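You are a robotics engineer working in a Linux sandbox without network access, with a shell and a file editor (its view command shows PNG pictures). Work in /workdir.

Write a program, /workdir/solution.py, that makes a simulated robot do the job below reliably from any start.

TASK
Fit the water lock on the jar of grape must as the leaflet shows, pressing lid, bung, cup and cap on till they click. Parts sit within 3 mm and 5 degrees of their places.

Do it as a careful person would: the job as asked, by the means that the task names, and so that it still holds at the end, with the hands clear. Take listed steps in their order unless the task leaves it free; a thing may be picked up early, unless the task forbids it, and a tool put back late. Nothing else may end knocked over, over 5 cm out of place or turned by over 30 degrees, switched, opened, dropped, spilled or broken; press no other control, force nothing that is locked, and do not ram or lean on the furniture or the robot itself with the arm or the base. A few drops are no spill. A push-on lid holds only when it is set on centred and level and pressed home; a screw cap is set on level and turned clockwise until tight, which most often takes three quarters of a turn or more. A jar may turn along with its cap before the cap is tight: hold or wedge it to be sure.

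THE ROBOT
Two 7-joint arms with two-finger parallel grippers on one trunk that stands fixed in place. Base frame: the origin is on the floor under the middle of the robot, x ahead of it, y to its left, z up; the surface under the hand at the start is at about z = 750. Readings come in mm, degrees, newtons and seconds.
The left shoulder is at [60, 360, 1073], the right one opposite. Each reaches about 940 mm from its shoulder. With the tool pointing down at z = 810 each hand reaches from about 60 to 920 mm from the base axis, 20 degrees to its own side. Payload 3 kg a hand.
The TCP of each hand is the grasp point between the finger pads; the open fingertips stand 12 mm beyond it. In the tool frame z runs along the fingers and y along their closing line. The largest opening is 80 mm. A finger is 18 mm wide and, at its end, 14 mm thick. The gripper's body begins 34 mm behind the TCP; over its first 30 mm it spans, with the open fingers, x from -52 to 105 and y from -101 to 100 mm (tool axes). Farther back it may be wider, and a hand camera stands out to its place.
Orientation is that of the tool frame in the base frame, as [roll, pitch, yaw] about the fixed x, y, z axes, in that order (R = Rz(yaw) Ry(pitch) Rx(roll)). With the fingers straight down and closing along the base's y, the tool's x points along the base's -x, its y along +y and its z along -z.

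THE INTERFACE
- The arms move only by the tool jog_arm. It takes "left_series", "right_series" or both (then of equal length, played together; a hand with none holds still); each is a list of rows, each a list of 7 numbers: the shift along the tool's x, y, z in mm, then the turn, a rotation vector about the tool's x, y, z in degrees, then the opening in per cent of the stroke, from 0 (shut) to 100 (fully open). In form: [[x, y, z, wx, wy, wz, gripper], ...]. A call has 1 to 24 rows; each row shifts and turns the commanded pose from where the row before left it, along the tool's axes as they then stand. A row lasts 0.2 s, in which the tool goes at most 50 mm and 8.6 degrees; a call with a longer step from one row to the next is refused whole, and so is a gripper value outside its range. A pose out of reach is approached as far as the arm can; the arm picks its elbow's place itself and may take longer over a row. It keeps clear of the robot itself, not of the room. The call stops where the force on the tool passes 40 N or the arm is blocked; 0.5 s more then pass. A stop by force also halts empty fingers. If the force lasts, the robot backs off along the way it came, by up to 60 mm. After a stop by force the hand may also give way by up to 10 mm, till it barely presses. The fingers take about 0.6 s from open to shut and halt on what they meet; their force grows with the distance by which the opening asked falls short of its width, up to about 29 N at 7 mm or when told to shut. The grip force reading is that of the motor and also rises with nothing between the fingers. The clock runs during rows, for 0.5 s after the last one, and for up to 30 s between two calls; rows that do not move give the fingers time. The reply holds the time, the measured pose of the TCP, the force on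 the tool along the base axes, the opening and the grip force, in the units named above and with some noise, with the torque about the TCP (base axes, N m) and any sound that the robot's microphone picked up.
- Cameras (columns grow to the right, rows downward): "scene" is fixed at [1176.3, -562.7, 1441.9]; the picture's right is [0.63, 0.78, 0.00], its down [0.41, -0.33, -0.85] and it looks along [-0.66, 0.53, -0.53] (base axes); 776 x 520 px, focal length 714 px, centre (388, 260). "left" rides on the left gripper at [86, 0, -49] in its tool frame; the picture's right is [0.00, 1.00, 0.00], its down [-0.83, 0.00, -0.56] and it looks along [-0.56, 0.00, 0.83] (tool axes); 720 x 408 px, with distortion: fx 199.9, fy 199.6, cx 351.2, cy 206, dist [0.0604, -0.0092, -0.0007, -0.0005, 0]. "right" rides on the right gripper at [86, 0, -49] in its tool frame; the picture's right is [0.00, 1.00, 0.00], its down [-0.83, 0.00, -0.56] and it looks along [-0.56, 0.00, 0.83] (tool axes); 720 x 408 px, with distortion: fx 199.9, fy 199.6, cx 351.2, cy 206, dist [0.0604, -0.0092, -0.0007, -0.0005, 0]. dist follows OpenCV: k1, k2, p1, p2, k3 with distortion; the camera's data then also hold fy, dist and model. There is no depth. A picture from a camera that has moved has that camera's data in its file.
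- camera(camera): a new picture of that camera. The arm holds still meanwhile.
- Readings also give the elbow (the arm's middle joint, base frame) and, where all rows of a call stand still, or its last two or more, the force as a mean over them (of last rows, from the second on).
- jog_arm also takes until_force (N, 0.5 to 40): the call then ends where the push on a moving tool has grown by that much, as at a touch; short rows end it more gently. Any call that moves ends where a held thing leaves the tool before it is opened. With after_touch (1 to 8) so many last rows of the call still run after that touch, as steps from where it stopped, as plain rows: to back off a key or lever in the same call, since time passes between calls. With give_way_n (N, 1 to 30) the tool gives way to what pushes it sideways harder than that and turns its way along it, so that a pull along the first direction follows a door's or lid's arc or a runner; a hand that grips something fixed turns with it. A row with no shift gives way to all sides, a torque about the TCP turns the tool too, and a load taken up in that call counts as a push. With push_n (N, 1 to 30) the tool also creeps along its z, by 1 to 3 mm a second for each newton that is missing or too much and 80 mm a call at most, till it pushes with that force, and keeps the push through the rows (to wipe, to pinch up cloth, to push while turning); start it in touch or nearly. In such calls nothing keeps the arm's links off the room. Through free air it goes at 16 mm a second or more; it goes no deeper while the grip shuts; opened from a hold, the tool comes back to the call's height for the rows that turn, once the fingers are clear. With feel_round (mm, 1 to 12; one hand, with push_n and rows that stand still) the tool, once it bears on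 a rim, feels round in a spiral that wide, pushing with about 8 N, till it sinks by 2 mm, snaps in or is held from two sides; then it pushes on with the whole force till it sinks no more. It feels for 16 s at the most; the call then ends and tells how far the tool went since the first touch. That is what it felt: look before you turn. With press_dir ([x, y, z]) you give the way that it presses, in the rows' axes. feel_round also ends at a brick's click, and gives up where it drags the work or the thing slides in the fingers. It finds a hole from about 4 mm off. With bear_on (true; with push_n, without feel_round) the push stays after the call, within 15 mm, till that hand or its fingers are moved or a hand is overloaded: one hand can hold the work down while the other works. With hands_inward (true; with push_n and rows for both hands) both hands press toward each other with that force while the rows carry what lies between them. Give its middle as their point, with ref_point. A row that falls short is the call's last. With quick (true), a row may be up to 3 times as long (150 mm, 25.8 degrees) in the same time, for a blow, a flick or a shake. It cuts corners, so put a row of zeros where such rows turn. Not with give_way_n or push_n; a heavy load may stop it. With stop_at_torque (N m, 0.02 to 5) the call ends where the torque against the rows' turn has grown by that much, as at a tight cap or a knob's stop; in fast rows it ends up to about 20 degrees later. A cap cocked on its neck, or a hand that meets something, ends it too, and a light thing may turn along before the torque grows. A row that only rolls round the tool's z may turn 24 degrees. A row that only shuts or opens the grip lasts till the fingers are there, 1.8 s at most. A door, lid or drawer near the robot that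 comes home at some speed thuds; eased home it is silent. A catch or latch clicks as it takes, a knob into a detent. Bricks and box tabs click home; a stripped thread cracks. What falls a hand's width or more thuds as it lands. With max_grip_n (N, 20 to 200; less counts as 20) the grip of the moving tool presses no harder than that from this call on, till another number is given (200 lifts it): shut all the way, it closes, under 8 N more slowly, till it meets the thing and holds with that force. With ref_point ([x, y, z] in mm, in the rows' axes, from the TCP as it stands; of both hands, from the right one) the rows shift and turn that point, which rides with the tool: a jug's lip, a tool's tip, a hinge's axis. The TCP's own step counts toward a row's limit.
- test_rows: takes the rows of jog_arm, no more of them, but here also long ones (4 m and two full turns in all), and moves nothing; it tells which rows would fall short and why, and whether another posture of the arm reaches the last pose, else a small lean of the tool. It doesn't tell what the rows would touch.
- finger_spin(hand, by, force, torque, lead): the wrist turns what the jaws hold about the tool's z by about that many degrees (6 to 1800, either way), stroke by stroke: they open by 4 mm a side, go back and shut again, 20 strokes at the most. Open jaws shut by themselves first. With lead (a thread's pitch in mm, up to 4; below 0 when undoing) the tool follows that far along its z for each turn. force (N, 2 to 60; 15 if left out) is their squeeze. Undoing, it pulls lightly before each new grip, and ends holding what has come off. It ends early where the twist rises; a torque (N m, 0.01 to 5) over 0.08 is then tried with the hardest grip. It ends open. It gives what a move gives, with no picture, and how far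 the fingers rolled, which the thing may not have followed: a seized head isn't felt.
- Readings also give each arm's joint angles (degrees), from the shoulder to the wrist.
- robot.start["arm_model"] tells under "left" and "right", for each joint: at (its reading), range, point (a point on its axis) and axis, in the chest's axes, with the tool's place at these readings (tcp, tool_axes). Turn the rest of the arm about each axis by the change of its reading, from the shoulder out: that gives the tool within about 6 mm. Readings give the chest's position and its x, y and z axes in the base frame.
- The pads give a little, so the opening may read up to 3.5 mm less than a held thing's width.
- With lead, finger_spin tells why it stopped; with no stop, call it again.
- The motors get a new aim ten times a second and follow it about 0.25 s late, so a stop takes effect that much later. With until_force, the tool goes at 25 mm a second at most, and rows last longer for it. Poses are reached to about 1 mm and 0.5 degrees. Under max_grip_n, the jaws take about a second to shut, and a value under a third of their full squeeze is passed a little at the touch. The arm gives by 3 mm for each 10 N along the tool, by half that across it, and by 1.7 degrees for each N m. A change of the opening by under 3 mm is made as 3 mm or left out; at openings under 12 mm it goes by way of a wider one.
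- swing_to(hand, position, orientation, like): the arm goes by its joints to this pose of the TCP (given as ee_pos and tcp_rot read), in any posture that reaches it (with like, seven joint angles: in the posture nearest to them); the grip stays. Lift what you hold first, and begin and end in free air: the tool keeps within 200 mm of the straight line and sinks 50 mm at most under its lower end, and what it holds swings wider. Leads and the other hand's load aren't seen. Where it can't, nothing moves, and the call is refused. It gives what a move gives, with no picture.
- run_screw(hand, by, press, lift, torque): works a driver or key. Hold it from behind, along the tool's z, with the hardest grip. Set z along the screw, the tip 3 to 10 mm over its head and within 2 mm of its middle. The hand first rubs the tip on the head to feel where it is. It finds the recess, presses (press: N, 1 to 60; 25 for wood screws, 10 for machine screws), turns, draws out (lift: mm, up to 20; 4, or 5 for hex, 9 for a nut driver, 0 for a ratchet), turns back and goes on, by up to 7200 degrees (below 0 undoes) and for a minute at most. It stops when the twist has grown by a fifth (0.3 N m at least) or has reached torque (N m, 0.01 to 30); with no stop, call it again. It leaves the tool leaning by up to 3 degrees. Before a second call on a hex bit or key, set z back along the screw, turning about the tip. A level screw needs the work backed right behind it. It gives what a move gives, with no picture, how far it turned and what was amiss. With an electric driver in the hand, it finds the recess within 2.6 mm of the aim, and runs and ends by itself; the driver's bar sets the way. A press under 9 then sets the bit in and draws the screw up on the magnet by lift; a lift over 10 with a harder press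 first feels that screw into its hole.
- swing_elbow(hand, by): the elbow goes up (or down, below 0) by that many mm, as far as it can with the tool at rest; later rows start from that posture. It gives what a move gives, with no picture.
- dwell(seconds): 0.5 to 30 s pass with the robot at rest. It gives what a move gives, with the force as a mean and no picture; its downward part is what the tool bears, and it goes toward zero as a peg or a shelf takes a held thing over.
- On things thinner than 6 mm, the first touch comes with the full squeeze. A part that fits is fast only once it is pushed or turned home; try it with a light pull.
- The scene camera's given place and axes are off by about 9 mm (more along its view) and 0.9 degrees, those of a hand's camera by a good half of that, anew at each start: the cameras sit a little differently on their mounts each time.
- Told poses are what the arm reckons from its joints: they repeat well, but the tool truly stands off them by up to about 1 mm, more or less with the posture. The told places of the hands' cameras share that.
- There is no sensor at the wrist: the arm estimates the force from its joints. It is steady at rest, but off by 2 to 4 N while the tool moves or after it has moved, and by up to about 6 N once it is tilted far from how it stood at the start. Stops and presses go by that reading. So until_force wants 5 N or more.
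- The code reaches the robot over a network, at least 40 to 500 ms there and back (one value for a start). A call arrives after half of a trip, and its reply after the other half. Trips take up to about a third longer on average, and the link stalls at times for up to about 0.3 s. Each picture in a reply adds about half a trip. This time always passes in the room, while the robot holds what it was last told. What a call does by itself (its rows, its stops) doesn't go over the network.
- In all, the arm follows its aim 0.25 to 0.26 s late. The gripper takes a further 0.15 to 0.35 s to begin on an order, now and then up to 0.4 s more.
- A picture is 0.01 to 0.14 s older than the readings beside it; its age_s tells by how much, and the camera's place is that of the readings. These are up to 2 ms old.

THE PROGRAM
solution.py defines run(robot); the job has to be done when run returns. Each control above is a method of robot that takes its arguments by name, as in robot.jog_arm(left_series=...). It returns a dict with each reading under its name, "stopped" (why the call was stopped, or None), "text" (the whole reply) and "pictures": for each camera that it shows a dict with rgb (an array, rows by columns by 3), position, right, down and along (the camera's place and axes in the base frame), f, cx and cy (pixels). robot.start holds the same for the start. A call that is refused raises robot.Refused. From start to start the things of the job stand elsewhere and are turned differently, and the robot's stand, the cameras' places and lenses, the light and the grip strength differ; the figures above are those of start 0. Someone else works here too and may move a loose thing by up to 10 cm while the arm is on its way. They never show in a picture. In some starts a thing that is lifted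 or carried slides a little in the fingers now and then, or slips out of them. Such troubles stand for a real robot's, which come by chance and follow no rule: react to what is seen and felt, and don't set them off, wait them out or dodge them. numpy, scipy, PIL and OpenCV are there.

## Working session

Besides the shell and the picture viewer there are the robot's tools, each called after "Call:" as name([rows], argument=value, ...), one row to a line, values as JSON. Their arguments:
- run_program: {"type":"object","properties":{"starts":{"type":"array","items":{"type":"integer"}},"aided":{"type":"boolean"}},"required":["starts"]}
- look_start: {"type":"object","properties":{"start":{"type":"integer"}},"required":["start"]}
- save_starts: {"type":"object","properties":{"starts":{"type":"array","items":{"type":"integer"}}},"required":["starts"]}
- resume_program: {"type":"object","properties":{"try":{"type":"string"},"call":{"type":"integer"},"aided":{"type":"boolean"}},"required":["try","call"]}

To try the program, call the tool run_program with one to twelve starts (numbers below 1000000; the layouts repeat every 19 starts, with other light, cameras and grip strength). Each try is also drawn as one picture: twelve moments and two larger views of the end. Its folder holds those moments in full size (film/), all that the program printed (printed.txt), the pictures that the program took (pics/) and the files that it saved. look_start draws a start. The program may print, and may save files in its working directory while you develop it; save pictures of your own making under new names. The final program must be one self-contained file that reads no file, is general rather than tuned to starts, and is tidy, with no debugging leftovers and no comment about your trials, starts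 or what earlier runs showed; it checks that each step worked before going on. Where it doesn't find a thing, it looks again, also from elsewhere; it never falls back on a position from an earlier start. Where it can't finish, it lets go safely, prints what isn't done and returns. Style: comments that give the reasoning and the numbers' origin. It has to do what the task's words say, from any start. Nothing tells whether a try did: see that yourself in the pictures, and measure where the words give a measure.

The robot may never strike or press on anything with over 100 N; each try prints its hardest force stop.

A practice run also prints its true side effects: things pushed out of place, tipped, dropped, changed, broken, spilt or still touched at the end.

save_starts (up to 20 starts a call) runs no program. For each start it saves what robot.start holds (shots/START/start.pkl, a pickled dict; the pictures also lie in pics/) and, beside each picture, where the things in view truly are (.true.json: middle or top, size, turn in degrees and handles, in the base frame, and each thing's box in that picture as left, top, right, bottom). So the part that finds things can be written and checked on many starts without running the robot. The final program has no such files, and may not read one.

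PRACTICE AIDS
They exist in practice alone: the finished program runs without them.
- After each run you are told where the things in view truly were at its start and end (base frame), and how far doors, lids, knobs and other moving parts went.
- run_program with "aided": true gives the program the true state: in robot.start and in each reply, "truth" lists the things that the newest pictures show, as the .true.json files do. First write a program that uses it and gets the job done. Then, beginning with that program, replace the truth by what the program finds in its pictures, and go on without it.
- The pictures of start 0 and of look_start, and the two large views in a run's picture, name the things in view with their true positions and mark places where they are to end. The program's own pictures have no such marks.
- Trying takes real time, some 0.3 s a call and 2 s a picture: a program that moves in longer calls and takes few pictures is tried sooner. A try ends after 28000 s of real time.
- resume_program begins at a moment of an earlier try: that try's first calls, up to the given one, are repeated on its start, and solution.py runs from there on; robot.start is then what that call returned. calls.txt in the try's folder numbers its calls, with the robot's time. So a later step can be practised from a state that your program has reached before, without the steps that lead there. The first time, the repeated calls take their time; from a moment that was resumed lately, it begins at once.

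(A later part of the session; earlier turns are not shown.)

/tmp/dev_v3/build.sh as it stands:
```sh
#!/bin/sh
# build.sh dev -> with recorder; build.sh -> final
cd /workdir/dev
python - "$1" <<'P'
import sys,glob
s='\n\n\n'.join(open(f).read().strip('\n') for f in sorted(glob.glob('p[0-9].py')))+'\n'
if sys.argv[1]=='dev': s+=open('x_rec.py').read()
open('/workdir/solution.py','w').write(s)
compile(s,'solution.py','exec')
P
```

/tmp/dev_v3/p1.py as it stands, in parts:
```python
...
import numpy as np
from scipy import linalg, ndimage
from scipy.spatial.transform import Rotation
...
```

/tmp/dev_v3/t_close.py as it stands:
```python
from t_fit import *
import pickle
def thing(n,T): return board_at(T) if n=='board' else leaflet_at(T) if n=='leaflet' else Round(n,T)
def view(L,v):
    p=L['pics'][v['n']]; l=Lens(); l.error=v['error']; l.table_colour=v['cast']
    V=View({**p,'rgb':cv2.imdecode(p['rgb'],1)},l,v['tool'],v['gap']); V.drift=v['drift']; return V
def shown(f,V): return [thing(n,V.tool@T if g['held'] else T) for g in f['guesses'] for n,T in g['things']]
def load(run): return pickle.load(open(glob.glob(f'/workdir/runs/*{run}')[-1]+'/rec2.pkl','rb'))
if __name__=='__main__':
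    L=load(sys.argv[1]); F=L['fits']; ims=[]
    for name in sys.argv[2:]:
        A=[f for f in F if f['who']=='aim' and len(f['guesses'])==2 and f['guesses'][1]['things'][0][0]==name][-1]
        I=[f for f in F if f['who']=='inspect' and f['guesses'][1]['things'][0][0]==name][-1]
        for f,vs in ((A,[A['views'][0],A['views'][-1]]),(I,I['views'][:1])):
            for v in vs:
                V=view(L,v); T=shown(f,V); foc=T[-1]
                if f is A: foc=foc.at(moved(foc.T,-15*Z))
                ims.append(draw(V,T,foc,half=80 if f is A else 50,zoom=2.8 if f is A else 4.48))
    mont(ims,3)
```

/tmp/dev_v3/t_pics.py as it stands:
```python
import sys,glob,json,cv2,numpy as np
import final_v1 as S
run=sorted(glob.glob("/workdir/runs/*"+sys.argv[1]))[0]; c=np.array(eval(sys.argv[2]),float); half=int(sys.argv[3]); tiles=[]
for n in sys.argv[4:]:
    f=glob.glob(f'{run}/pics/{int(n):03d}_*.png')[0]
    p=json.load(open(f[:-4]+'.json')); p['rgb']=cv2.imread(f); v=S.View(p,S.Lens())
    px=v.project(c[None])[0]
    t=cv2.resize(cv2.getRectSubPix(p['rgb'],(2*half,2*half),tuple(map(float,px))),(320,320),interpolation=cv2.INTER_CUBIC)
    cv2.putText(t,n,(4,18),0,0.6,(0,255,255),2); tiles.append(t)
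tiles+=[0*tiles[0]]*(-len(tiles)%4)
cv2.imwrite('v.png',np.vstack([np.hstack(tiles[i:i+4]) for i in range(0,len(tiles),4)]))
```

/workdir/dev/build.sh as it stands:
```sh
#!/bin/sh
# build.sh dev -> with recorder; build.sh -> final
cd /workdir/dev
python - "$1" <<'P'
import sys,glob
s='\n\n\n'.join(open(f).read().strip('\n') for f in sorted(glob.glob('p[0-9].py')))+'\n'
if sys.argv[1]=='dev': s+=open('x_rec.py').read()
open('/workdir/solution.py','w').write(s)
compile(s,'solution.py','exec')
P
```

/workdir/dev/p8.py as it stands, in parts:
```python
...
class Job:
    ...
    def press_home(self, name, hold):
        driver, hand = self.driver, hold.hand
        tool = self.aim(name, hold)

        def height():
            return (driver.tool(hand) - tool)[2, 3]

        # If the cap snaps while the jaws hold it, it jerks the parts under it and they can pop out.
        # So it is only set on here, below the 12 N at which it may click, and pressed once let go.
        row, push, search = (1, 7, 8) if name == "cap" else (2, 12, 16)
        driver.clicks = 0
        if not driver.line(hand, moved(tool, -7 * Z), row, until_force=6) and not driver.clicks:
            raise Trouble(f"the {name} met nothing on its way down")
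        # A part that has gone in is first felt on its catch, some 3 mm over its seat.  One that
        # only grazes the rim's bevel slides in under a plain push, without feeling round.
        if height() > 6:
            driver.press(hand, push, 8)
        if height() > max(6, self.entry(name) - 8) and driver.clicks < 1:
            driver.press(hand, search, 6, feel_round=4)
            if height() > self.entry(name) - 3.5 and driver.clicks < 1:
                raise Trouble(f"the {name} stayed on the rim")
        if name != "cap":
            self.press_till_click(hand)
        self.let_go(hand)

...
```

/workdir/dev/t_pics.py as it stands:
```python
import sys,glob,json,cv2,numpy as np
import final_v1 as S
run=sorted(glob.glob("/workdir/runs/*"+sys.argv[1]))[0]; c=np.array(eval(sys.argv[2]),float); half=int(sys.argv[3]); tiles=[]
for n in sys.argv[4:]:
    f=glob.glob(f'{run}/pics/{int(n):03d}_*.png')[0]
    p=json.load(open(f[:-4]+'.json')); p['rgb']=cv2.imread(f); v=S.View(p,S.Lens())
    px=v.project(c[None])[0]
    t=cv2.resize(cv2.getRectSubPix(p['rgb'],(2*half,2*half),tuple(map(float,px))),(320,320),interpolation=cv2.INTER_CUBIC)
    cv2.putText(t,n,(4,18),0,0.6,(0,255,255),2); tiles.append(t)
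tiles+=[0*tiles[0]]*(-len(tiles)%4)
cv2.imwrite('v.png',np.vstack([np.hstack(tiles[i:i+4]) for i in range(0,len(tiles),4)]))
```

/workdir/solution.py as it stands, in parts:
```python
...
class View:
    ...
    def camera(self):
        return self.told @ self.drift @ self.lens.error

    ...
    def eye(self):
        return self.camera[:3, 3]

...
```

```bash
cd /workdir/dev; sed -i 's/v\.rgb/v.smooth/g; s/V\.rgb/V.smooth/g' t_fit.py t_close.py t_end.py t_pics.py; cp scenes.pkl /tmp/scenes_old.pkl; timeout 560 python t_find.py | cut -c1-170
```

```text
19 j0 [  0. -15.] jar [-0.1 -0.3  0.8] 0.94 0.86 leaf [-1. -1.  1.] 0.86 hold [-60. 124.] [0.4 0.2 0.5 0.3 4.6]
     lid[ 1 -1  1] 9/9 bung[ 1 -1  0] 5/0 cup[-1  0  1] 90/90 bell[1 0 0] 0/0 cap[-1  1  0] 19/20
20 j0 [ 5. -5.] jar [-0.2  0.2  1.2] 0.92 0.94 leaf [-3.  0.  1.] 0.90 hold [-60. 126.] [0.4 0.2 0.6 0.3 4.5]
     lid[0 0 1] 1/0 bung[0 0 1] 1/0 cup[0 0 1] 90/90 bell[0 0 0] 1/0 cap[0 0 0] 2/0
21 j0 [ 0. -5.] jar [-0.7 -1.1  0.9] 0.95 0.85 leaf [-3. -0.  2.] 0.86 hold [-60. 126.] [0.4 0.1 0.6 0.3 4.4]
     lid[-1 -2  1] 0/0 bung[-1 -2  0] 2/0 cup[-1  0  1] 90/90 bell[ 0 -2  0] 91/90 cap[ 0 -1  0] 3/0
22 j0 [-5. 10.] jar [-0.9  0.1  1.4] 0.93 0.87 leaf [-6.  2.  1.] 0.87 hold [-58. 126.] [0.4 0.2 0.5 0.3 4.5]
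     lid[-3  0  1] 1/0 bung[0 0 1] 4/0 cup[1 1 1] 90/90 bell[-3 -1  1] 0/0 cap[ 0 -1  0] 2/0
23 j0 [  5. -10.] jar [ 0.6 -0.3  1.1] 0.91 0.96 leaf [ 1. -2.  0.] 0.81 hold [-60. 124.] [0.4 0.2 0.6 0.2 4.4]
     lid[ 2 -1  1] 1/0 bung[1 1 0] 3/0 cup[ 0 -1  1] 91/90 bell[2 1 1] 86/90 cap[1 1 0] 1/0
24 j0 [5. 0.] jar [-0.7 -0.2  1. ] 0.91 0.83 leaf [-3.  0.  1.] 0.85 hold [-60. 126.] [0.4 0.2 0.5 0.2 4.6]
     lid[-1  0  1] 0/0 bung[-1  0  0] 1/0 cup[0 0 1] 90/90 bell[-1  0 -1] 2/0 cap[0 0 0] 0/0
25 j0 [0. 0.] jar [ 0.1 -0.6  1. ] 0.93 0.82 leaf [-2.  1.  2.] 0.90 hold [-60. 126.] [0.5 0.2 0.6 0.2 4.7]
     lid[ 0 -1  1] 9/9 bung[ 0 -2 -1] 9/0 cup[1 0 1] 90/90 bell[ 0 -1  0] 1/0 cap[ 0 -1  0] 16/17
26 j0 [-5. -5.] jar [-0.8 -0.2  0.9] 0.88 0.94 leaf [915. 250. 881.] 0.85 hold [  60. -126.] [0.4 0.2 0.6 0.3 4.8]
     lid[-1  0  1] 0/0 bung[-1  0  0] 1/0 cup[0 0 1] 90/90 bell[-2 -1  2] 88/90 cap[ 0 -1  0] 4/0
27 j0 [ 0. -5.] jar [0.1 0.1 1.1] 0.93 0.90 leaf [-1.  0.  2.] 0.87 hold [-60. 126.] [0.4 0.2 0.6 0.3 4.5]
     lid[1 0 1] 1/0 bung[0 0 0] 3/0 cup[0 1 1] 91/90 bell[1 0 0] 1/0 cap[0 0 0] 3/0
28 j0 [ 5. -5.] jar [ 0.  -0.2  1.2] 0.90 0.85 leaf [932. 275. 888.] 0.70 hold [  60. -126.] [0.4 0.2 0.6 0.3 4.6]
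     lid[-1  0  1] 0/0 bung[ 0 -1  0] 4/0 cup[1 0 1] 91/90 bell[0 0 0] 1/0 cap[ 1 -1  1] 14/16
29 j0 [ 0. -5.] jar [-0.8 -0.1  0.9] 0.94 0.92 leaf [-3.  0.  1.] 0.83 hold [-60. 126.] [0.4 0.2 0.5 0.3 4.5]
     lid[-1 -1  1] 0/0 bung[-1 -1  0] 2/0 cup[-1  1  1] 79/78 bell[0 0 0] 89/90 cap[0 0 0] 0/0
30 j0 [ 0. -5.] jar [-0.8  0.   1. ] 0.86 0.88 leaf [1029.  222.  881.] 0.79 hold [  60. -126.] [0.4 0.2 0.6 0.3 4.9]
     lid[-1  0  1] 0/0 bung[-2  0  0] 6/0 cup[-1  0  1] 90/90 bell[-1  0  0] 1/0 cap[-1  0  0] 0/0
31 j0 [ 0. 10.] jar [ 0.3 -0.1  1.1] 0.93 0.86 leaf [-2.  1.  0.] 0.75 hold [-60. 126.] [0.4 0.2 0.5 0.2 4.3]
     lid[0 0 1] 0/0 bung[ 0 -1  0] 1/0 cup[0 1 1] 90/90 bell[ 0 -1  0] 1/0 cap[ 1 -1  1] 1/0
32 j0 [  0. -10.] jar [-0.6  0.5  0.6] 0.86 0.89 leaf [921. 225. 885.] 0.76 hold [  60. -126.] [0.4 0.2 0.5 0.2 4.5]
     lid[-1  1  1] 1/0 bung[-1  1  1] 72/72 cup[0 0 0] 91/90 bell[-1  1  0] 0/0 cap[0 0 0] 2/0
33 j0 [ 0. 10.] jar [-0.9  0.3  0.8] 0.94 0.89 leaf [-5.  1.  2.] 0.90 hold [-58. 126.] [0.4 0.1 0.5 0.2 4.2]
     lid[-3  1  0] 9/9 bung[-2  0  0] 1/0 cup[1 2 1] 90/89 bell[1 0 0] 0/0 cap[-1 -1  0] 2/0
34 j0 [0. 0.] jar [-0.8 -0.5  0.8] 0.92 0.92 leaf [-3. -1.  2.] 0.84 hold [-60. 124.] [0.4 0.1 0.5 0.2 4.2]
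     lid[ 0 -1  1] 1/0 bung[-1 -1  1] 2/0 cup[-2  1  1] 90/90 bell[-1  0  0] 0/0 cap[-1  0  0] 1/0
35 j0 [0. 0.] jar [-0.9  0.5  0.9] 0.93 0.90 leaf [-2.  1.  2.] 0.88 hold [-60. 126.] [0.4 0.2 0.5 0.3 4.3]
     lid[-1  1  1] 1/0 bung[-1  0  0] 2/0 cup[0 1 1] 80/79 bell[-1  0  1] 91/90 cap[0 1 0] 17/18
36 j0 [-5. 15.] jar [-0.4 -0.7  1.1] 0.90 0.89 leaf [944. 197. 881.] 0.81 hold [  60. -124.] [0.4 0.1 0.5 0.2 4.2]
     lid[-1 -1  1] 0/0 bung[-1 -2  1] 72/72 cup[ 1 -1  1] 90/90 bell[ 0 -1  0] 1/0 cap[ 0 -2  0] 13/14
37 j0 [ 5. -5.] jar [-0.6 -0.6  1. ] 0.90 0.87 leaf [929. 253. 882.] 0.84 hold [  62. -124.] [0.4 0.1 0.5 0.2 4.3]
     lid[-2  0  1] 0/0 bung[-3 -2  1] 1/0 cup[1 1 1] 90/90 bell[ 1 -1  0] 1/0 cap[-2 -2  1] 0/0
```

Call:
run_program(starts=[300,301,302,303,304,305,306,307,308,309,310,311])

```text
start 300: the program ran to its end; ended at 426 s after 314 calls; force stops 0; side effects: none; picture: runs/037_start300/film.png
truly, at the start (base frame, mm): water lock bell middle [689.0, 88.0, 778.0], turned 29.0 degrees; collared lid middle [583.0, -221.0, 772.0], turned 151.0 degrees; rubber bung middle [719.0, -210.0, 771.0], turned 5.0 degrees; water lock cup middle [606.0, 292.0, 771.0], turned -113.0 degrees; vented cap middle [659.0, 151.0, 765.0], turned 71.0 degrees; water lock leaflet middle [382.0, -298.0, 883.0], turned 94.0 degrees; jar of grape must middle [620.0, -25.0, 840.0], turned 90.0 degrees; wine board middle [640.0, -25.0, 768.0], turned 90.0 degrees
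truly, at the end (base frame, mm): water lock bell middle [620.0, -24.0, 978.0], turned 74.0 degrees; collared lid middle [621.0, -25.0, 928.0], turned 136.0 degrees; rubber bung middle [621.0, -25.0, 941.0], turned 6.0 degrees; water lock cup middle [621.0, -25.0, 969.0], turned -37.0 degrees; vented cap middle [621.0, -25.0, 1007.0], turned 71.0 degrees; water lock leaflet middle [382.0, -298.0, 883.0], turned 94.0 degrees
The lid is fitted.
The bung is fitted.
The cup is fitted.
The bell is fitted.
The cap is fitted.
The water lock is fitted.

start 301: the program ran to its end; ended at 494 s after 398 calls; force stops 0; side effects: none; picture: runs/037_start301/film.png
truly, at the start (base frame, mm): water lock bell middle [744.0, 84.0, 761.0], turned 104.0 degrees; collared lid middle [587.0, -333.0, 772.0], turned 3.0 degrees; rubber bung middle [661.0, -234.0, 771.0], turned -134.0 degrees; water lock cup middle [530.0, 114.0, 773.0], turned 125.0 degrees; vented cap middle [643.0, 89.0, 764.0], turned -48.0 degrees; jar of grape must middle [570.0, -125.0, 840.0], turned 90.0 degrees; water lock leaflet middle [335.0, -456.0, 883.0], turned 89.0 degrees; wine board middle [590.0, -125.0, 768.0], turned 90.0 degrees
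truly, at the end (base frame, mm): water lock bell middle [571.0, -127.0, 979.0], turned 163.0 degrees; collared lid middle [571.0, -126.0, 928.0], turned -57.0 degrees; rubber bung middle [571.0, -126.0, 941.0], turned 49.0 degrees; water lock cup middle [571.0, -126.0, 969.0], turned 34.0 degrees; vented cap middle [571.0, -126.0, 1006.0], turned 178.0 degrees; water lock leaflet middle [335.0, -456.0, 883.0], turned 89.0 degrees
Moving the bell to a better place.
The lid is fitted.
The bung is fitted.
The cup is fitted.
The bell is fitted.
The cap is fitted.
The water lock is fitted.

start 302: the program ran to its end; ended at 433 s after 348 calls; force stops 0; side effects: none; picture: runs/037_start302/film.png
truly, at the start (base frame, mm): water lock bell middle [595.0, -3.0, 778.0], turned -110.0 degrees; collared lid middle [693.0, 148.0, 772.0], turned 161.0 degrees; rubber bung middle [504.0, 143.0, 765.0], turned -80.0 degrees; water lock cup middle [779.0, -198.0, 779.0], turned 34.0 degrees; vented cap middle [520.0, -145.0, 763.0], turned 86.0 degrees; jar of grape must middle [680.0, -25.0, 840.0], turned -90.0 degrees; wine board middle [660.0, -25.0, 768.0], turned -90.0 degrees; water lock leaflet middle [939.0, 197.0, 883.0], turned -89.0 degrees
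truly, at the end (base frame, mm): water lock bell middle [679.0, -25.0, 979.0], turned 22.0 degrees; collared lid middle [680.0, -25.0, 928.0], turned 71.0 degrees; rubber bung middle [680.0, -25.0, 941.0], turned 165.0 degrees; water lock cup middle [680.0, -25.0, 969.0], turned -108.0 degrees; vented cap middle [680.0, -25.0, 1007.0], turned -153.0 degrees
The lid is fitted.
The bung is fitted.
The cup is fitted.
The bell is fitted.
The cap is fitted.
The water lock is fitted.

start 303: the program ran to its end; ended at 464 s after 394 calls; force stops 0; side effects: none; picture: runs/037_start303/film.png
truly, at the start (base frame, mm): water lock bell middle [645.0, -193.0, 778.0], turned 72.0 degrees; collared lid middle [702.0, 176.0, 772.0], turned -178.0 degrees; rubber bung middle [553.0, 179.0, 771.0], turned -180.0 degrees; water lock cup middle [848.0, -205.0, 771.0], turned 121.0 degrees; vented cap middle [540.0, 118.0, 765.0], turned -162.0 degrees; jar of grape must middle [680.0, -25.0, 840.0], turned -90.0 degrees; wine board middle [660.0, -25.0, 768.0], turned -90.0 degrees
truly, at the end (base frame, mm): water lock bell middle [680.0, -25.0, 979.0], turned 12.0 degrees; collared lid middle [680.0, -25.0, 928.0], turned 135.0 degrees; rubber bung middle [680.0, -25.0, 941.0], turned -180.0 degrees; water lock cup middle [680.0, -25.0, 969.0], turned 124.0 degrees; vented cap middle [680.0, -25.0, 1007.0], turned -147.0 degrees
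Moving the cup to a better place.
The lid is fitted.
The bung is fitted.
The cup is fitted.
The bell is fitted.
The cap is fitted.
The water lock is fitted.

start 304: the program ran to its end; ended at 617 s after 404 calls; force stops 0; side effects: none; picture: runs/037_start304/film.png
truly, at the start (base frame, mm): water lock bell middle [674.0, -134.0, 778.0], turned -10.0 degrees; collared lid middle [574.0, -192.0, 771.0], turned -3.0 degrees; rubber bung middle [609.0, -74.0, 771.0], turned -29.0 degrees; water lock cup middle [483.0, 224.0, 779.0], turned 99.0 degrees; vented cap middle [678.0, 237.0, 765.0], turned -122.0 degrees; jar of grape must middle [570.0, 25.0, 840.0], turned 90.0 degrees; water lock leaflet middle [327.0, -226.0, 883.0], turned 95.0 degrees; wine board middle [590.0, 25.0, 768.0], turned 90.0 degrees
truly, at the end (base frame, mm): water lock bell middle [570.0, 24.0, 979.0], turned -25.0 degrees; collared lid middle [570.0, 25.0, 928.0], turned 17.0 degrees; rubber bung middle [570.0, 25.0, 941.0], turned -145.0 degrees; water lock cup middle [570.0, 25.0, 969.0], turned -24.0 degrees; vented cap middle [570.0, 25.0, 1007.0], turned 91.0 degrees
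Moving the cup to a better place.
Trouble: the lid is not where it was seen.
The lid is fitted.
The bung is fitted.
The cup is fitted.
The bell is fitted.
The cap is fitted.
The water lock is fitted.

start 305: the program ran to its end; ended at 366 s after 317 calls; force stops 0; side effects: none; picture: runs/037_start305/film.png
truly, at the start (base frame, mm): water lock bell middle [818.0, 21.0, 778.0], turned 74.0 degrees; collared lid middle [692.0, -229.0, 772.0], turned -110.0 degrees; rubber bung middle [789.0, -175.0, 771.0], turned -2.0 degrees; water lock cup middle [605.0, 83.0, 779.0], turned -118.0 degrees; vented cap middle [780.0, 80.0, 765.0], turned -87.0 degrees; water lock leaflet middle [440.0, -379.0, 883.0], turned 91.0 degrees; jar of grape must middle [670.0, -75.0, 840.0], turned 90.0 degrees
truly, at the end (base frame, mm): water lock bell middle [672.0, -76.0, 979.0], turned 104.0 degrees; collared lid middle [671.0, -76.0, 928.0], turned -21.0 degrees; rubber bung middle [671.0, -76.0, 941.0], turned -76.0 degrees; water lock cup middle [671.0, -76.0, 969.0], turned 44.0 degrees; vented cap middle [671.0, -76.0, 1007.0], turned -99.0 degrees; water lock leaflet middle [440.0, -379.0, 883.0], turned 91.0 degrees
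The lid is fitted.
The bung is fitted.
The cup is fitted.
The bell is fitted.
The cap is fitted.
The water lock is fitted.

start 306: the program ran to its end; ended at 584 s after 478 calls; force stops 0; side effects: none; picture: runs/037_start306/film.png
truly, at the start (base frame, mm): water lock bell middle [838.0, 193.0, 761.0], turned -59.0 degrees; collared lid middle [783.0, -210.0, 772.0], turned -96.0 degrees; rubber bung middle [772.0, -91.0, 771.0], turned -135.0 degrees; water lock cup middle [566.0, 88.0, 779.0], turned -52.0 degrees; vented cap middle [750.0, 82.0, 765.0], turned 106.0 degrees; water lock leaflet middle [428.0, -282.0, 883.0], turned 91.0 degrees; jar of grape must middle [670.0, -25.0, 840.0], turned 90.0 degrees
truly, at the end (base frame, mm): water lock bell middle [670.0, -24.0, 979.0], turned -135.0 degrees; collared lid middle [670.0, -25.0, 928.0], turned 8.0 degrees; rubber bung middle [670.0, -25.0, 941.0], turned 147.0 degrees; water lock cup middle [670.0, -25.0, 969.0], turned -70.0 degrees; vented cap middle [670.0, -25.0, 1006.0], turned 162.0 degrees; water lock leaflet middle [428.0, -282.0, 883.0], turned 91.0 degrees
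Moving the cup to a better place.
Moving the bell to a better place.
The lid is fitted.
The bung is fitted.
The cup is fitted.
The bell is fitted.
The cap is fitted.
The water lock is fitted.

start 307: the program ran to its end; ended at 491 s after 361 calls; force stops 0; side effects: none; picture: runs/037_start307/film.png
truly, at the start (base frame, mm): water lock bell middle [658.0, -316.0, 778.0], turned 35.0 degrees; collared lid middle [560.0, -299.0, 772.0], turned -36.0 degrees; rubber bung middle [630.0, -21.0, 771.0], turned -172.0 degrees; water lock cup middle [491.0, 74.0, 779.0], turned 26.0 degrees; vented cap middle [694.0, 0.0, 765.0], turned 10.0 degrees; water lock leaflet middle [334.0, -359.0, 883.0], turned 92.0 degrees; jar of grape must middle [570.0, -125.0, 840.0], turned 90.0 degrees; wine board middle [590.0, -125.0, 768.0], turned 90.0 degrees
truly, at the end (base frame, mm): water lock bell middle [570.0, -124.0, 979.0], turned 35.0 degrees; collared lid middle [570.0, -125.0, 928.0], turned -51.0 degrees; rubber bung middle [570.0, -125.0, 941.0], turned -137.0 degrees; water lock cup middle [570.0, -125.0, 969.0], turned 18.0 degrees; vented cap middle [570.0, -125.0, 1006.0], turned 7.0 degrees; water lock leaflet middle [334.0, -359.0, 883.0], turned 92.0 degrees
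The lid is fitted.
The bung is fitted.
The cup is fitted.
The bell is fitted.
Trouble: the cap is not where it was seen.
The cap is fitted.
The water lock is fitted.

start 308: the program ran to its end; ended at 618 s after 409 calls; force stops 0; side effects: none; picture: runs/037_start308/film.png
truly, at the start (base frame, mm): water lock bell middle [798.0, -201.0, 761.0], turned -90.0 degrees; collared lid middle [585.0, -270.0, 772.0], turned 90.0 degrees; rubber bung middle [716.0, -184.0, 771.0], turned -29.0 degrees; water lock cup middle [607.0, 31.0, 779.0], turned 154.0 degrees; vented cap middle [768.0, -66.0, 765.0], turned 26.0 degrees; water lock leaflet middle [365.0, -387.0, 883.0], turned 87.0 degrees; jar of grape must middle [620.0, -125.0, 840.0], turned 90.0 degrees; wine board middle [640.0, -125.0, 768.0], turned 90.0 degrees
truly, at the end (base frame, mm): water lock bell middle [621.0, -125.0, 979.0], turned -28.0 degrees; collared lid middle [620.0, -125.0, 928.0], turned 75.0 degrees; rubber bung middle [620.0, -125.0, 941.0], turned -119.0 degrees; water lock cup middle [620.0, -125.0, 969.0], turned -52.0 degrees; vented cap middle [620.0, -125.0, 1006.0], turned -4.0 degrees; water lock leaflet middle [365.0, -387.0, 883.0], turned 87.0 degrees
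Moving the bell to a better place.
The lid is fitted.
The bung is fitted.
The cup is fitted.
The bell is fitted.
The cap is fitted.
The water lock is fitted.

start 309: the program ran to its end; ended at 492 s after 407 calls; force stops 0; side effects: none; picture: runs/037_start309/film.png
truly, at the start (base frame, mm): water lock bell middle [678.0, -121.0, 778.0], turned -70.0 degrees; collared lid middle [682.0, -244.0, 772.0], turned 126.0 degrees; rubber bung middle [643.0, 16.0, 771.0], turned 89.0 degrees; water lock cup middle [512.0, 140.0, 779.0], turned 117.0 degrees; vented cap middle [699.0, 84.0, 765.0], turned -23.0 degrees; jar of grape must middle [570.0, -75.0, 840.0], turned 90.0 degrees; water lock leaflet middle [323.0, -365.0, 883.0], turned 86.0 degrees; wine board middle [590.0, -75.0, 768.0], turned 90.0 degrees
truly, at the end (base frame, mm): water lock bell middle [570.0, -77.0, 979.0], turned -71.0 degrees; collared lid middle [570.0, -75.0, 928.0], turned 126.0 degrees; rubber bung middle [570.0, -75.0, 941.0], turned 148.0 degrees; water lock cup middle [570.0, -75.0, 969.0], turned -41.0 degrees; vented cap middle [570.0, -75.0, 1006.0], turned 5.0 degrees; water lock leaflet middle [323.0, -365.0, 883.0], turned 86.0 degrees
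Moving the cup to a better place.
The lid is fitted.
The bung is fitted.
The cup is fitted.
The bell is fitted.
The cap is fitted.
The water lock is fitted.

start 310: the program ran to its end; ended at 591 s after 370 calls; force stops 0; side effects: none; picture: runs/037_start310/film.png
truly, at the start (base frame, mm): water lock bell middle [715.0, -70.0, 778.0], turned 81.0 degrees; collared lid middle [731.0, -187.0, 771.0], turned 135.0 degrees; rubber bung middle [621.0, -217.0, 771.0], turned 39.0 degrees; water lock cup middle [478.0, 187.0, 779.0], turned -144.0 degrees; vented cap middle [726.0, 13.0, 764.0], turned -166.0 degrees; water lock leaflet middle [338.0, -358.0, 883.0], turned 92.0 degrees; jar of grape must middle [570.0, -25.0, 840.0], turned 90.0 degrees; wine board middle [590.0, -25.0, 768.0], turned 90.0 degrees
truly, at the end (base frame, mm): water lock bell middle [570.0, -24.0, 979.0], turned -23.0 degrees; collared lid middle [570.0, -25.0, 928.0], turned -180.0 degrees; rubber bung middle [570.0, -25.0, 941.0], turned 12.0 degrees; water lock cup middle [570.0, -25.0, 969.0], turned 19.0 degrees; vented cap middle [570.0, -25.0, 1007.0], turned -149.0 degrees; water lock leaflet middle [338.0, -358.0, 883.0], turned 92.0 degrees
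Moving the cup to a better place.
The lid is fitted.
The bung is fitted.
The cup is fitted.
The bell is fitted.
The cap is fitted.
The water lock is fitted.

start 311: the program ran to its end; ended at 541 s after 417 calls; force stops 0; side effects: none; picture: runs/037_start311/film.png
truly, at the start (base frame, mm): water lock bell middle [510.0, 167.0, 761.0], turned -88.0 degrees; collared lid middle [707.0, 107.0, 772.0], turned -152.0 degrees; rubber bung middle [559.0, 9.0, 771.0], turned -43.0 degrees; water lock cup middle [779.0, -117.0, 779.0], turned -22.0 degrees; vented cap middle [624.0, -133.0, 765.0], turned 157.0 degrees; jar of grape must middle [680.0, -25.0, 840.0], turned -90.0 degrees; water lock leaflet middle [911.0, 249.0, 883.0], turned -89.0 degrees
truly, at the end (base frame, mm): water lock bell middle [680.0, -25.0, 979.0], turned 167.0 degrees; collared lid middle [681.0, -25.0, 928.0], turned 149.0 degrees; rubber bung middle [681.0, -25.0, 941.0], turned -13.0 degrees; water lock cup middle [681.0, -25.0, 969.0], turned -78.0 degrees; vented cap middle [681.0, -25.0, 1007.0], turned -132.0 degrees
Moving the cup to a better place.
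The lid is fitted.
The bung is fitted.
The cup is fitted.
The bell is fitted.
The cap is fitted.
The water lock is fitted.
```

View /workdir/dev/v.png

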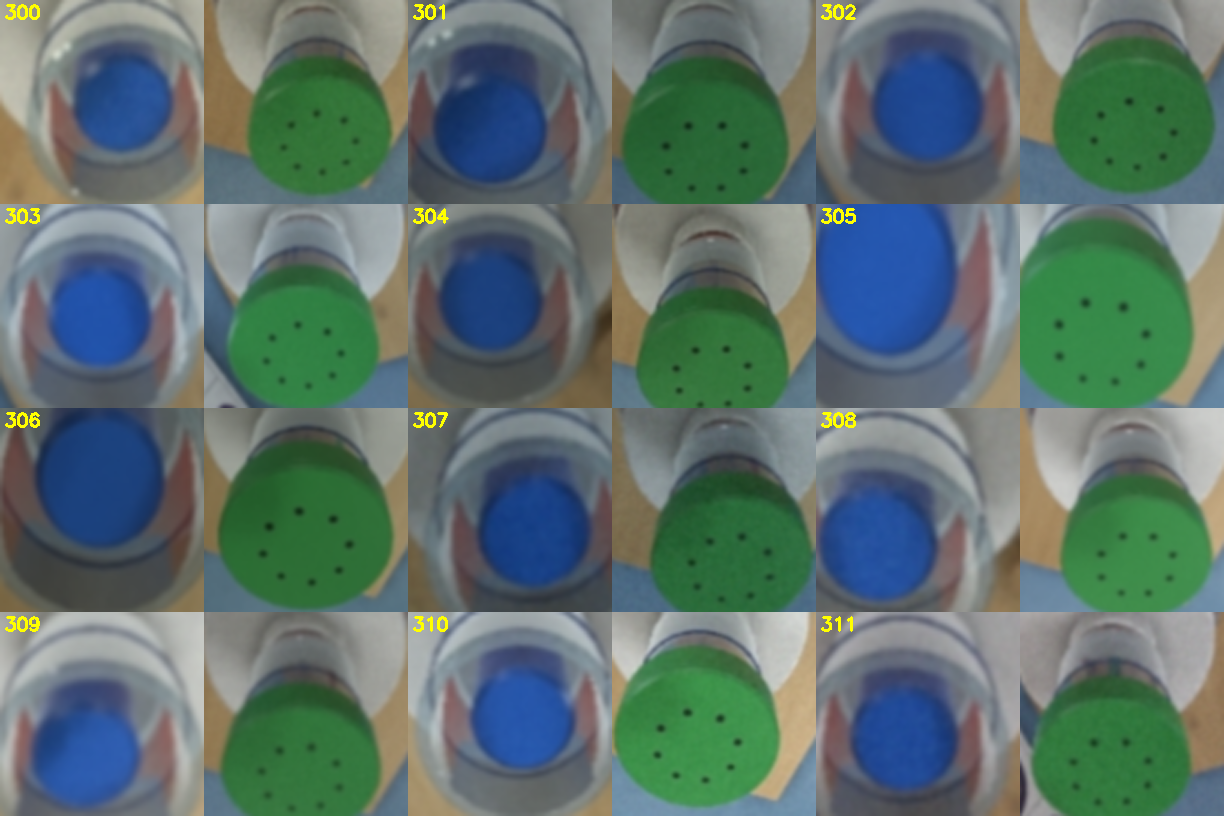

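```bash
cd /workdir; for r in runs/037_*; do echo -n "$r "; awk '{s=s ($4=="camera"?"C":($4=="swing_to"?"s":"j"))} END{print substr(s,length(s)-75)}' $r/calls.txt; done
cat > dev/e4.py <<'EOF'
import numpy as np
from scipy.spatial.transform import Rotation
def run(robot):
    d=robot.start; h=min(('left','right'),key=lambda h:abs(d[h+'_ee_pos'][1]+25))
    def show(tag,d):
        print(tag,d[h+"_ee_pos"],d[h+"_wrist_force"],d[h+'_finger_gap'],[l[:40] for l in d["text"].splitlines() if "heard" in l or "stopped" in l or "went" in l])
        r=robot.camera(camera=h); print('   ',[(t["name"][-4:], t["centre"][2], t.get("tilt")) for t in r.get("truth") or []][:5])
        return d
    def jog(rows,**kw): return robot.jog_arm(**{h+'_series':[[float(v) for v in r] for r in rows]},**kw)
    def rot(d): return Rotation.from_euler("xyz",d[h+"_tcp_rot"],degrees=True).as_matrix()
    def to(d,p,n,g,**kw): return jog([[*((p-np.array(d[h+'_ee_pos']))@rot(d)/n),0,0,0,g]]*n,**kw)
    show('start',d)
    down=-np.eye(3)[2]@rot(d); p=np.array(d[h+'_ee_pos']); p[2]=1015
    d=jog([[0,0,0,0,0,0,75]]*3)
    d=to(d,p,6,75)
    jog([[0,0,0,0,0,0,0]]); d=show('shut',jog([[0,0,0,0,0,0,0]]))
    show('pull',jog([[*(-0.5*down),0,0,0,0]]*16,until_force=9))
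    for n in (16,24): show(n,jog([[0,0,0,0,0,0,0]]*8,push_n=n,press_dir=down.tolist()))
    jog([[0,0,0,0,0,0,75]]); d=show('open',jog([[0,0,0,0,0,0,75]]))
    d=jog([[*(-10*down),0,0,0,75]]*5); d=to(d,p,6,75); d=to(d,p,2,75)
    jog([[0,0,0,0,0,0,0]]); d=show('shut',jog([[0,0,0,0,0,0,0]]))
    show('pull',jog([[*(-0.5*down),0,0,0,0]]*16,until_force=9))
    jog([[0,0,0,0,0,0,75]]); d=show('open',jog([[0,0,0,0,0,0,75]]))
EOF
cp dev/e4.py solution.py
```

```text
runs/037_start300 sjjCsjjCssssjjCjCjjjjjCjjjjjCsssjjjCjjjCjjjCjjjjjjjjsjjCsjjCsjjjjjsjjCsjjCss
runs/037_start301 sssjjCjCjjjjjCjjjjjCssssjjjCjjjjjjCjjjCjjjjjjjjsjjCsjjCsjjjjjjjjjssjjCsjjCss
runs/037_start302 sjjCsssssjjCjCjjjjjCjjjjjCssssjjjCjjjjCjjjCjjjjjjsjjCsjjCsjjjjjjjjsjjCsjjCss
runs/037_start303 CsssjjCjCjjjjjCjjjjjCsssjjjjCjjjjjjCjjjCjjjjjjjjssjjCsjjCsjjjjjjjjsjjCsjjCss
runs/037_start304 CsjjCssssjjCjCjjjjjCjjjjjCssjjjjCjjjCjjjCjjjjjjjjsjjCsjjCsjjjjjjjjsjjCsjjCss
runs/037_start305 CsssjjCjCjjjjjCjjjjjCsssjjjjCjjjjjCjjjjCjjjjjjjjsjjCsjjCsjjjjjjjjssjjCsjjCss
runs/037_start306 CssssjjCjCjjjjjCjjjjjCssssjjjjCjjjCjjjCjjjjjjjjsjjCsjjCsjjjjjjjjjssjjCsjjCss
runs/037_start307 CssssjjCjCjjjjjCjjjjjCssssjjjjCjjjjCjjjjjCjjjjjssjjCsjjCsjjjjjjjjjsjjCsjjCss
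runs/037_start308 CsssssjjCjCjCjjjjjCssssjjjCjjjjjCjjjjjjCjjjjjjjjsjjCsjjCsjjjjjjjjjsjjCsjjCss
runs/037_start309 ssssjjCjCjjjjjCjjjjjCsssjjjjCjjjjCjjjjjCjjjjjjjjsjjCsjjCsjjjjjjjjjsjjCsjjCss
runs/037_start310 CsssssjjCjCjjjjjCjjjjjCssssjjjCjjjjCjjjCjjjjjjjjjsjjCsjjCsjjjjjjjjsjjCsjjCss
runs/037_start311 jCssssjjCjCjjCjjjjjCssssjjjCjjjjCjjjjjCjjjjjjjjjssjjCsjjCsjjjjjjjjsjjCsjjCss
```

Call:
resume_program(try="036_start258", call=344, aided=true)

```text
start 258: the program ran to its end; ended at 470 s after 26 calls; force stops 0; side effects: none; picture: runs/038_start258/film.png
truly, at the start (base frame, mm): water lock bell middle [735.0, 68.0, 778.0], turned -177.0 degrees; collared lid middle [731.0, 158.0, 772.0], turned 177.0 degrees; rubber bung middle [648.0, 56.0, 771.0], turned -78.0 degrees; water lock cup middle [774.0, -190.0, 779.0], turned 45.0 degrees; vented cap middle [647.0, -116.0, 765.0], turned 12.0 degrees
truly, at the end (base frame, mm): water lock bell middle [780.0, -27.0, 979.0], turned -135.0 degrees; collared lid middle [780.0, -25.0, 928.0], turned 163.0 degrees; rubber bung middle [780.0, -25.0, 941.0], turned -74.0 degrees; water lock cup middle [780.0, -25.0, 969.0], turned 81.0 degrees; vented cap middle [781.0, -25.0, 1007.0], turned 72.0 degrees; jar of grape must middle [780.0, -25.0, 840.0], turned -90.0 degrees; wine board middle [760.0, -25.0, 768.0], turned -90.0 degrees; water lock leaflet middle [1024.0, 222.0, 883.0], turned -91.0 degrees
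start [781.3, -25.7, 1071.5] [-1.0, -2.0, -1.5] 57.4 []
    [('bell', 979.0, 0), (' lid', 928.0, 0), ('bung', 941.0, 0), (' cup', 969.0, 0), (' cap', 1007.0, 0)]
shut [781.6, -25.6, 1015.2] [-0.4, -2.0, -0.2] 47.5 []
    [('bell', 979.0, 0), (' lid', 928.0, 0), ('bung', 941.0, 0), (' cup', 969.0, 0), (' cap', 1007.0, 0)]
pull [781.8, -25.5, 1015.3] [-2.2, -2.6, -0.6] 47.5 ['stopped in row 9 (right hand): the force']
    [('bell', 979.0, 0), (' lid', 928.0, 0), ('bung', 941.0, 0), (' cup', 969.0, 0), (' cap', 1007.0, 0)]
16 [781.8, -25.7, 1015.2] [-1.5, -2.3, 16.5] 47.5 []
    [('bell', 979.0, 0), (' lid', 928.0, 0), ('bung', 941.0, 0), (' cup', 969.0, 0), (' cap', 1007.0, 0)]
24 [782.0, -25.3, 1014.1] [-3.5, -3.1, 23.7] 47.5 []
    [('bell', 979.0, 0), (' lid', 928.0, 0), ('bung', 941.0, 0), (' cup', 969.0, 0), (' cap', 1007.0, 0)]
open [781.9, -25.3, 1014.2] [-0.2, -1.3, -0.4] 59.4 []
    [('bell', 979.0, 0), (' lid', 928.0, 0), ('bung', 941.0, 0), (' cup', 969.0, 0), (' cap', 1007.0, 0)]
shut [781.1, -25.7, 1015.4] [0.4, -0.9, 1.6] 47.5 []
    [('bell', 979.0, 0), (' lid', 928.0, 0), ('bung', 941.0, 0), (' cup', 969.0, 0), (' cap', 1007.0, 0)]
pull [781.4, -25.6, 1015.4] [-1.6, -1.7, 1.6] 47.5 ['stopped in row 10 (right hand): the forc']
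    [('bell', 979.0, 0), (' lid', 928.0, 0), ('bung', 941.0, 0), (' cup', 969.0, 0), (' cap', 1007.0, 0)]
open [781.6, -25.5, 1015.3] [-0.2, -0.9, 0.1] 59.4 []
    [('bell', 979.0, 0), (' lid', 928.0, 0), ('bung', 941.0, 0), (' cup', 969.0, 0), (' cap', 1007.0, 0)]
```

Call:
resume_program(try="036_start260", call=330, aided=true)

```text
start 260: the program ran to its end; ended at 517 s after 26 calls; force stops 0; side effects: none; picture: runs/039_start260/film.png
truly, at the start (base frame, mm): water lock bell middle [531.0, 54.0, 778.0], turned 102.0 degrees; collared lid middle [704.0, 184.0, 772.0], turned -116.0 degrees; rubber bung middle [514.0, -47.0, 765.0], turned 107.0 degrees; water lock cup middle [765.0, -158.0, 779.0], turned -151.0 degrees; vented cap middle [639.0, -152.0, 765.0], turned -89.0 degrees; water lock leaflet middle [921.0, 223.0, 883.0], turned -94.0 degrees; jar of grape must middle [680.0, -25.0, 840.0], turned -90.0 degrees; wine board middle [660.0, -25.0, 768.0], turned -90.0 degrees
truly, at the end (base frame, mm): water lock bell middle [682.0, -25.0, 979.0], turned 12.0 degrees; collared lid middle [680.0, -25.0, 928.0], turned -149.0 degrees; rubber bung middle [680.0, -25.0, 941.0], turned -76.0 degrees; water lock cup middle [680.0, -25.0, 969.0], turned -51.0 degrees; vented cap middle [680.0, -25.0, 1007.0], turned -79.0 degrees; jar of grape must middle [680.0, -25.0, 840.0], turned -90.0 degrees; wine board middle [660.0, -25.0, 768.0], turned -90.0 degrees; water lock leaflet middle [921.0, 223.0, 883.0], turned -94.0 degrees
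start [680.4, -25.2, 1081.4] [1.9, 0.7, -1.6] 27.9 []
    [('bell', 979.0, 0), (' lid', 928.0, 0), ('bung', 941.0, 0), (' cup', 969.0, 0), (' cap', 1007.0, 0)]
shut [680.3, -24.7, 1014.1] [3.1, 1.7, -0.8] 47.3 []
    [('bell', 979.0, 0), (' lid', 928.0, 0), ('bung', 941.0, 0), (' cup', 969.0, 0), (' cap', 1007.0, 0)]
pull [680.4, -24.8, 1014.1] [2.2, -0.1, -0.6] 47.3 ['stopped in row 10 (right hand): the forc']
    [('bell', 979.0, 0), (' lid', 928.0, 0), ('bung', 941.0, 0), (' cup', 969.0, 0), (' cap', 1007.0, 0)]
16 [680.7, -24.5, 1014.0] [1.9, 0.0, 16.7] 46.9 []
    [('bell', 979.0, 0), (' lid', 928.0, 0), ('bung', 941.0, 0), (' cup', 969.0, 0), (' cap', 1007.0, 0)]
24 [681.0, -24.1, 1013.7] [-0.4, -1.2, 24.0] 46.9 []
    [('bell', 979.0, 0), (' lid', 928.0, 0), ('bung', 941.0, 0), (' cup', 969.0, 0), (' cap', 1007.0, 0)]
open [680.9, -24.1, 1013.7] [4.3, 1.3, -0.1] 59.8 []
    [('bell', 979.0, 0), (' lid', 928.0, 0), ('bung', 941.0, 0), (' cup', 969.0, 0), (' cap', 1007.0, 0)]
shut [679.3, -25.0, 1014.9] [1.9, 1.5, 0.4] 46.9 []
    [('bell', 979.0, 0), (' lid', 928.0, 0), ('bung', 941.0, 0), (' cup', 969.0, 0), (' cap', 1007.0, 0)]
pull [679.5, -25.1, 1014.9] [1.6, 1.6, -0.1] 46.9 ['stopped in row 10 (right hand): the forc']
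    [('bell', 979.0, 0), (' lid', 928.0, 0), ('bung', 941.0, 0), (' cup', 969.0, 0), (' cap', 1007.0, 0)]
open [679.7, -25.2, 1015.1] [2.9, 0.8, -0.3] 59.8 []
    [('bell', 979.0, 0), (' lid', 928.0, 0), ('bung', 941.0, 0), (' cup', 969.0, 0), (' cap', 1007.0, 0)]
```

```bash
cd /workdir; cp dev/final_v3.py solution.py
python - <<'EOF'
import ast,re,collections
s=open('/workdir/solution.py').read(); t=ast.parse(s)
uses=collections.Counter()
for n in ast.walk(t):
    if isinstance(n,ast.Name) and isinstance(n.ctx,ast.Load): uses[n.id]+=1
    if isinstance(n,ast.Attribute) and isinstance(n.ctx,ast.Load): uses[n.attr]+=1
for n in ast.walk(t):
    if isinstance(n,(ast.FunctionDef,ast.ClassDef)) and not uses[n.name] and not n.name.startswith('__'): print('unused def',n.name)
    if isinstance(n,(ast.Import,ast.ImportFrom)):
        for a in n.names:
            if not uses[a.asname or a.name]: print('unused import',a.name)
    if isinstance(n,ast.Name) and isinstance(n.ctx,ast.Store) and not uses[n.id] and n.id!='_': print('unused name',n.id,n.lineno)
    if isinstance(n,ast.Attribute) and isinstance(n.ctx,ast.Store) and not uses[n.attr]: print('unused attr',n.attr,n.lineno)
    if isinstance(n,ast.FunctionDef):
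        loads={m.id for m in ast.walk(n) if isinstance(m,ast.Name) and isinstance(m.ctx,ast.Load)}
        for a in n.args.args:
            if a.arg not in loads and a.arg!='self': print('unused arg',n.name,a.arg)
        for m in ast.walk(n):
            if isinstance(m,ast.Name) and isinstance(m.ctx,ast.Store) and m.id not in loads and m.id!='_': print('unused local',n.name,m.id,m.lineno)
print(len(s.splitlines()),'lines; longest',max(map(len,s.splitlines())))
EOF
grep -n -i -E "trial|earlier run|start [0-9]|debug|todo|layout|practice|aided" solution.py; grep -n "print(" solution.py; awk 'NF==3 && $2+0>0 {if($2>s)s=$2; if($3>m)m=$3; if($1>n)n=$1} END{print "procs",n,"sum MB",s,"max MB",m}' /tmp/mem.log; tail -3 /tmp/mem.log
```

```text
unused import ndimage
unused arg edges eye
2031 lines; longest 104
1698:        print(f"Moving the {name} to a better place.")
1719:        print(f"Turning the {name} over.")
1954:            print(f"The {name} is fitted.")
2005:                print(f"Trouble: {trouble}.")
2024:                print(f"Trouble: {trouble}.")
2027:        print("Not done: " + ", ".join(left) + " not fitted." if left else "The water lock is fitted.")
procs 613452 sum MB 26636 max MB 241.051
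```

```bash
cd /workdir/dev; python - <<'EOF'
def edit(f,*pairs):
    s=open(f).read()
    for a,b in pairs:
        assert s.count(a)==1,a
        s=s.replace(a,b)
    open(f,'w').write(s)
edit('p1.py',("from scipy import linalg, ndimage","from scipy import linalg"))
edit('p8.py',("""        # If the cap snaps while the jaws hold it, it jerks the parts under it and they can pop out.
        # So it is only set on here, below the 12 N at which it may click, and pressed once let go.
""","""        # A cap that snaps in the jaws can jerk the parts under it out of their seats, so it is only
        # set on here, with short rows and a light push, and is pressed once it is let go.
"""))
EOF
./build.sh; cp ../solution.py final_v4.py; diff final_v3.py ../solution.py; ps -eo pid,rss,etime,cmd | grep -E "python|sleep" | grep -v grep | cut -c1-150 | head
```

```text
17c17
< from scipy import linalg, ndimage
---
> from scipy import linalg
1816,1817c1816,1817
<         # If the cap snaps while the jaws hold it, it jerks the parts under it and they can pop out.
<         # So it is only set on here, below the 12 N at which it may click, and pressed once let go.
---
>         # A cap that snaps in the jaws can jerk the parts under it out of their seats, so it is only
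>         # set on here, with short rows and a light push, and is pressed once it is let go.
22512  3448       00:01 sleep 2
```

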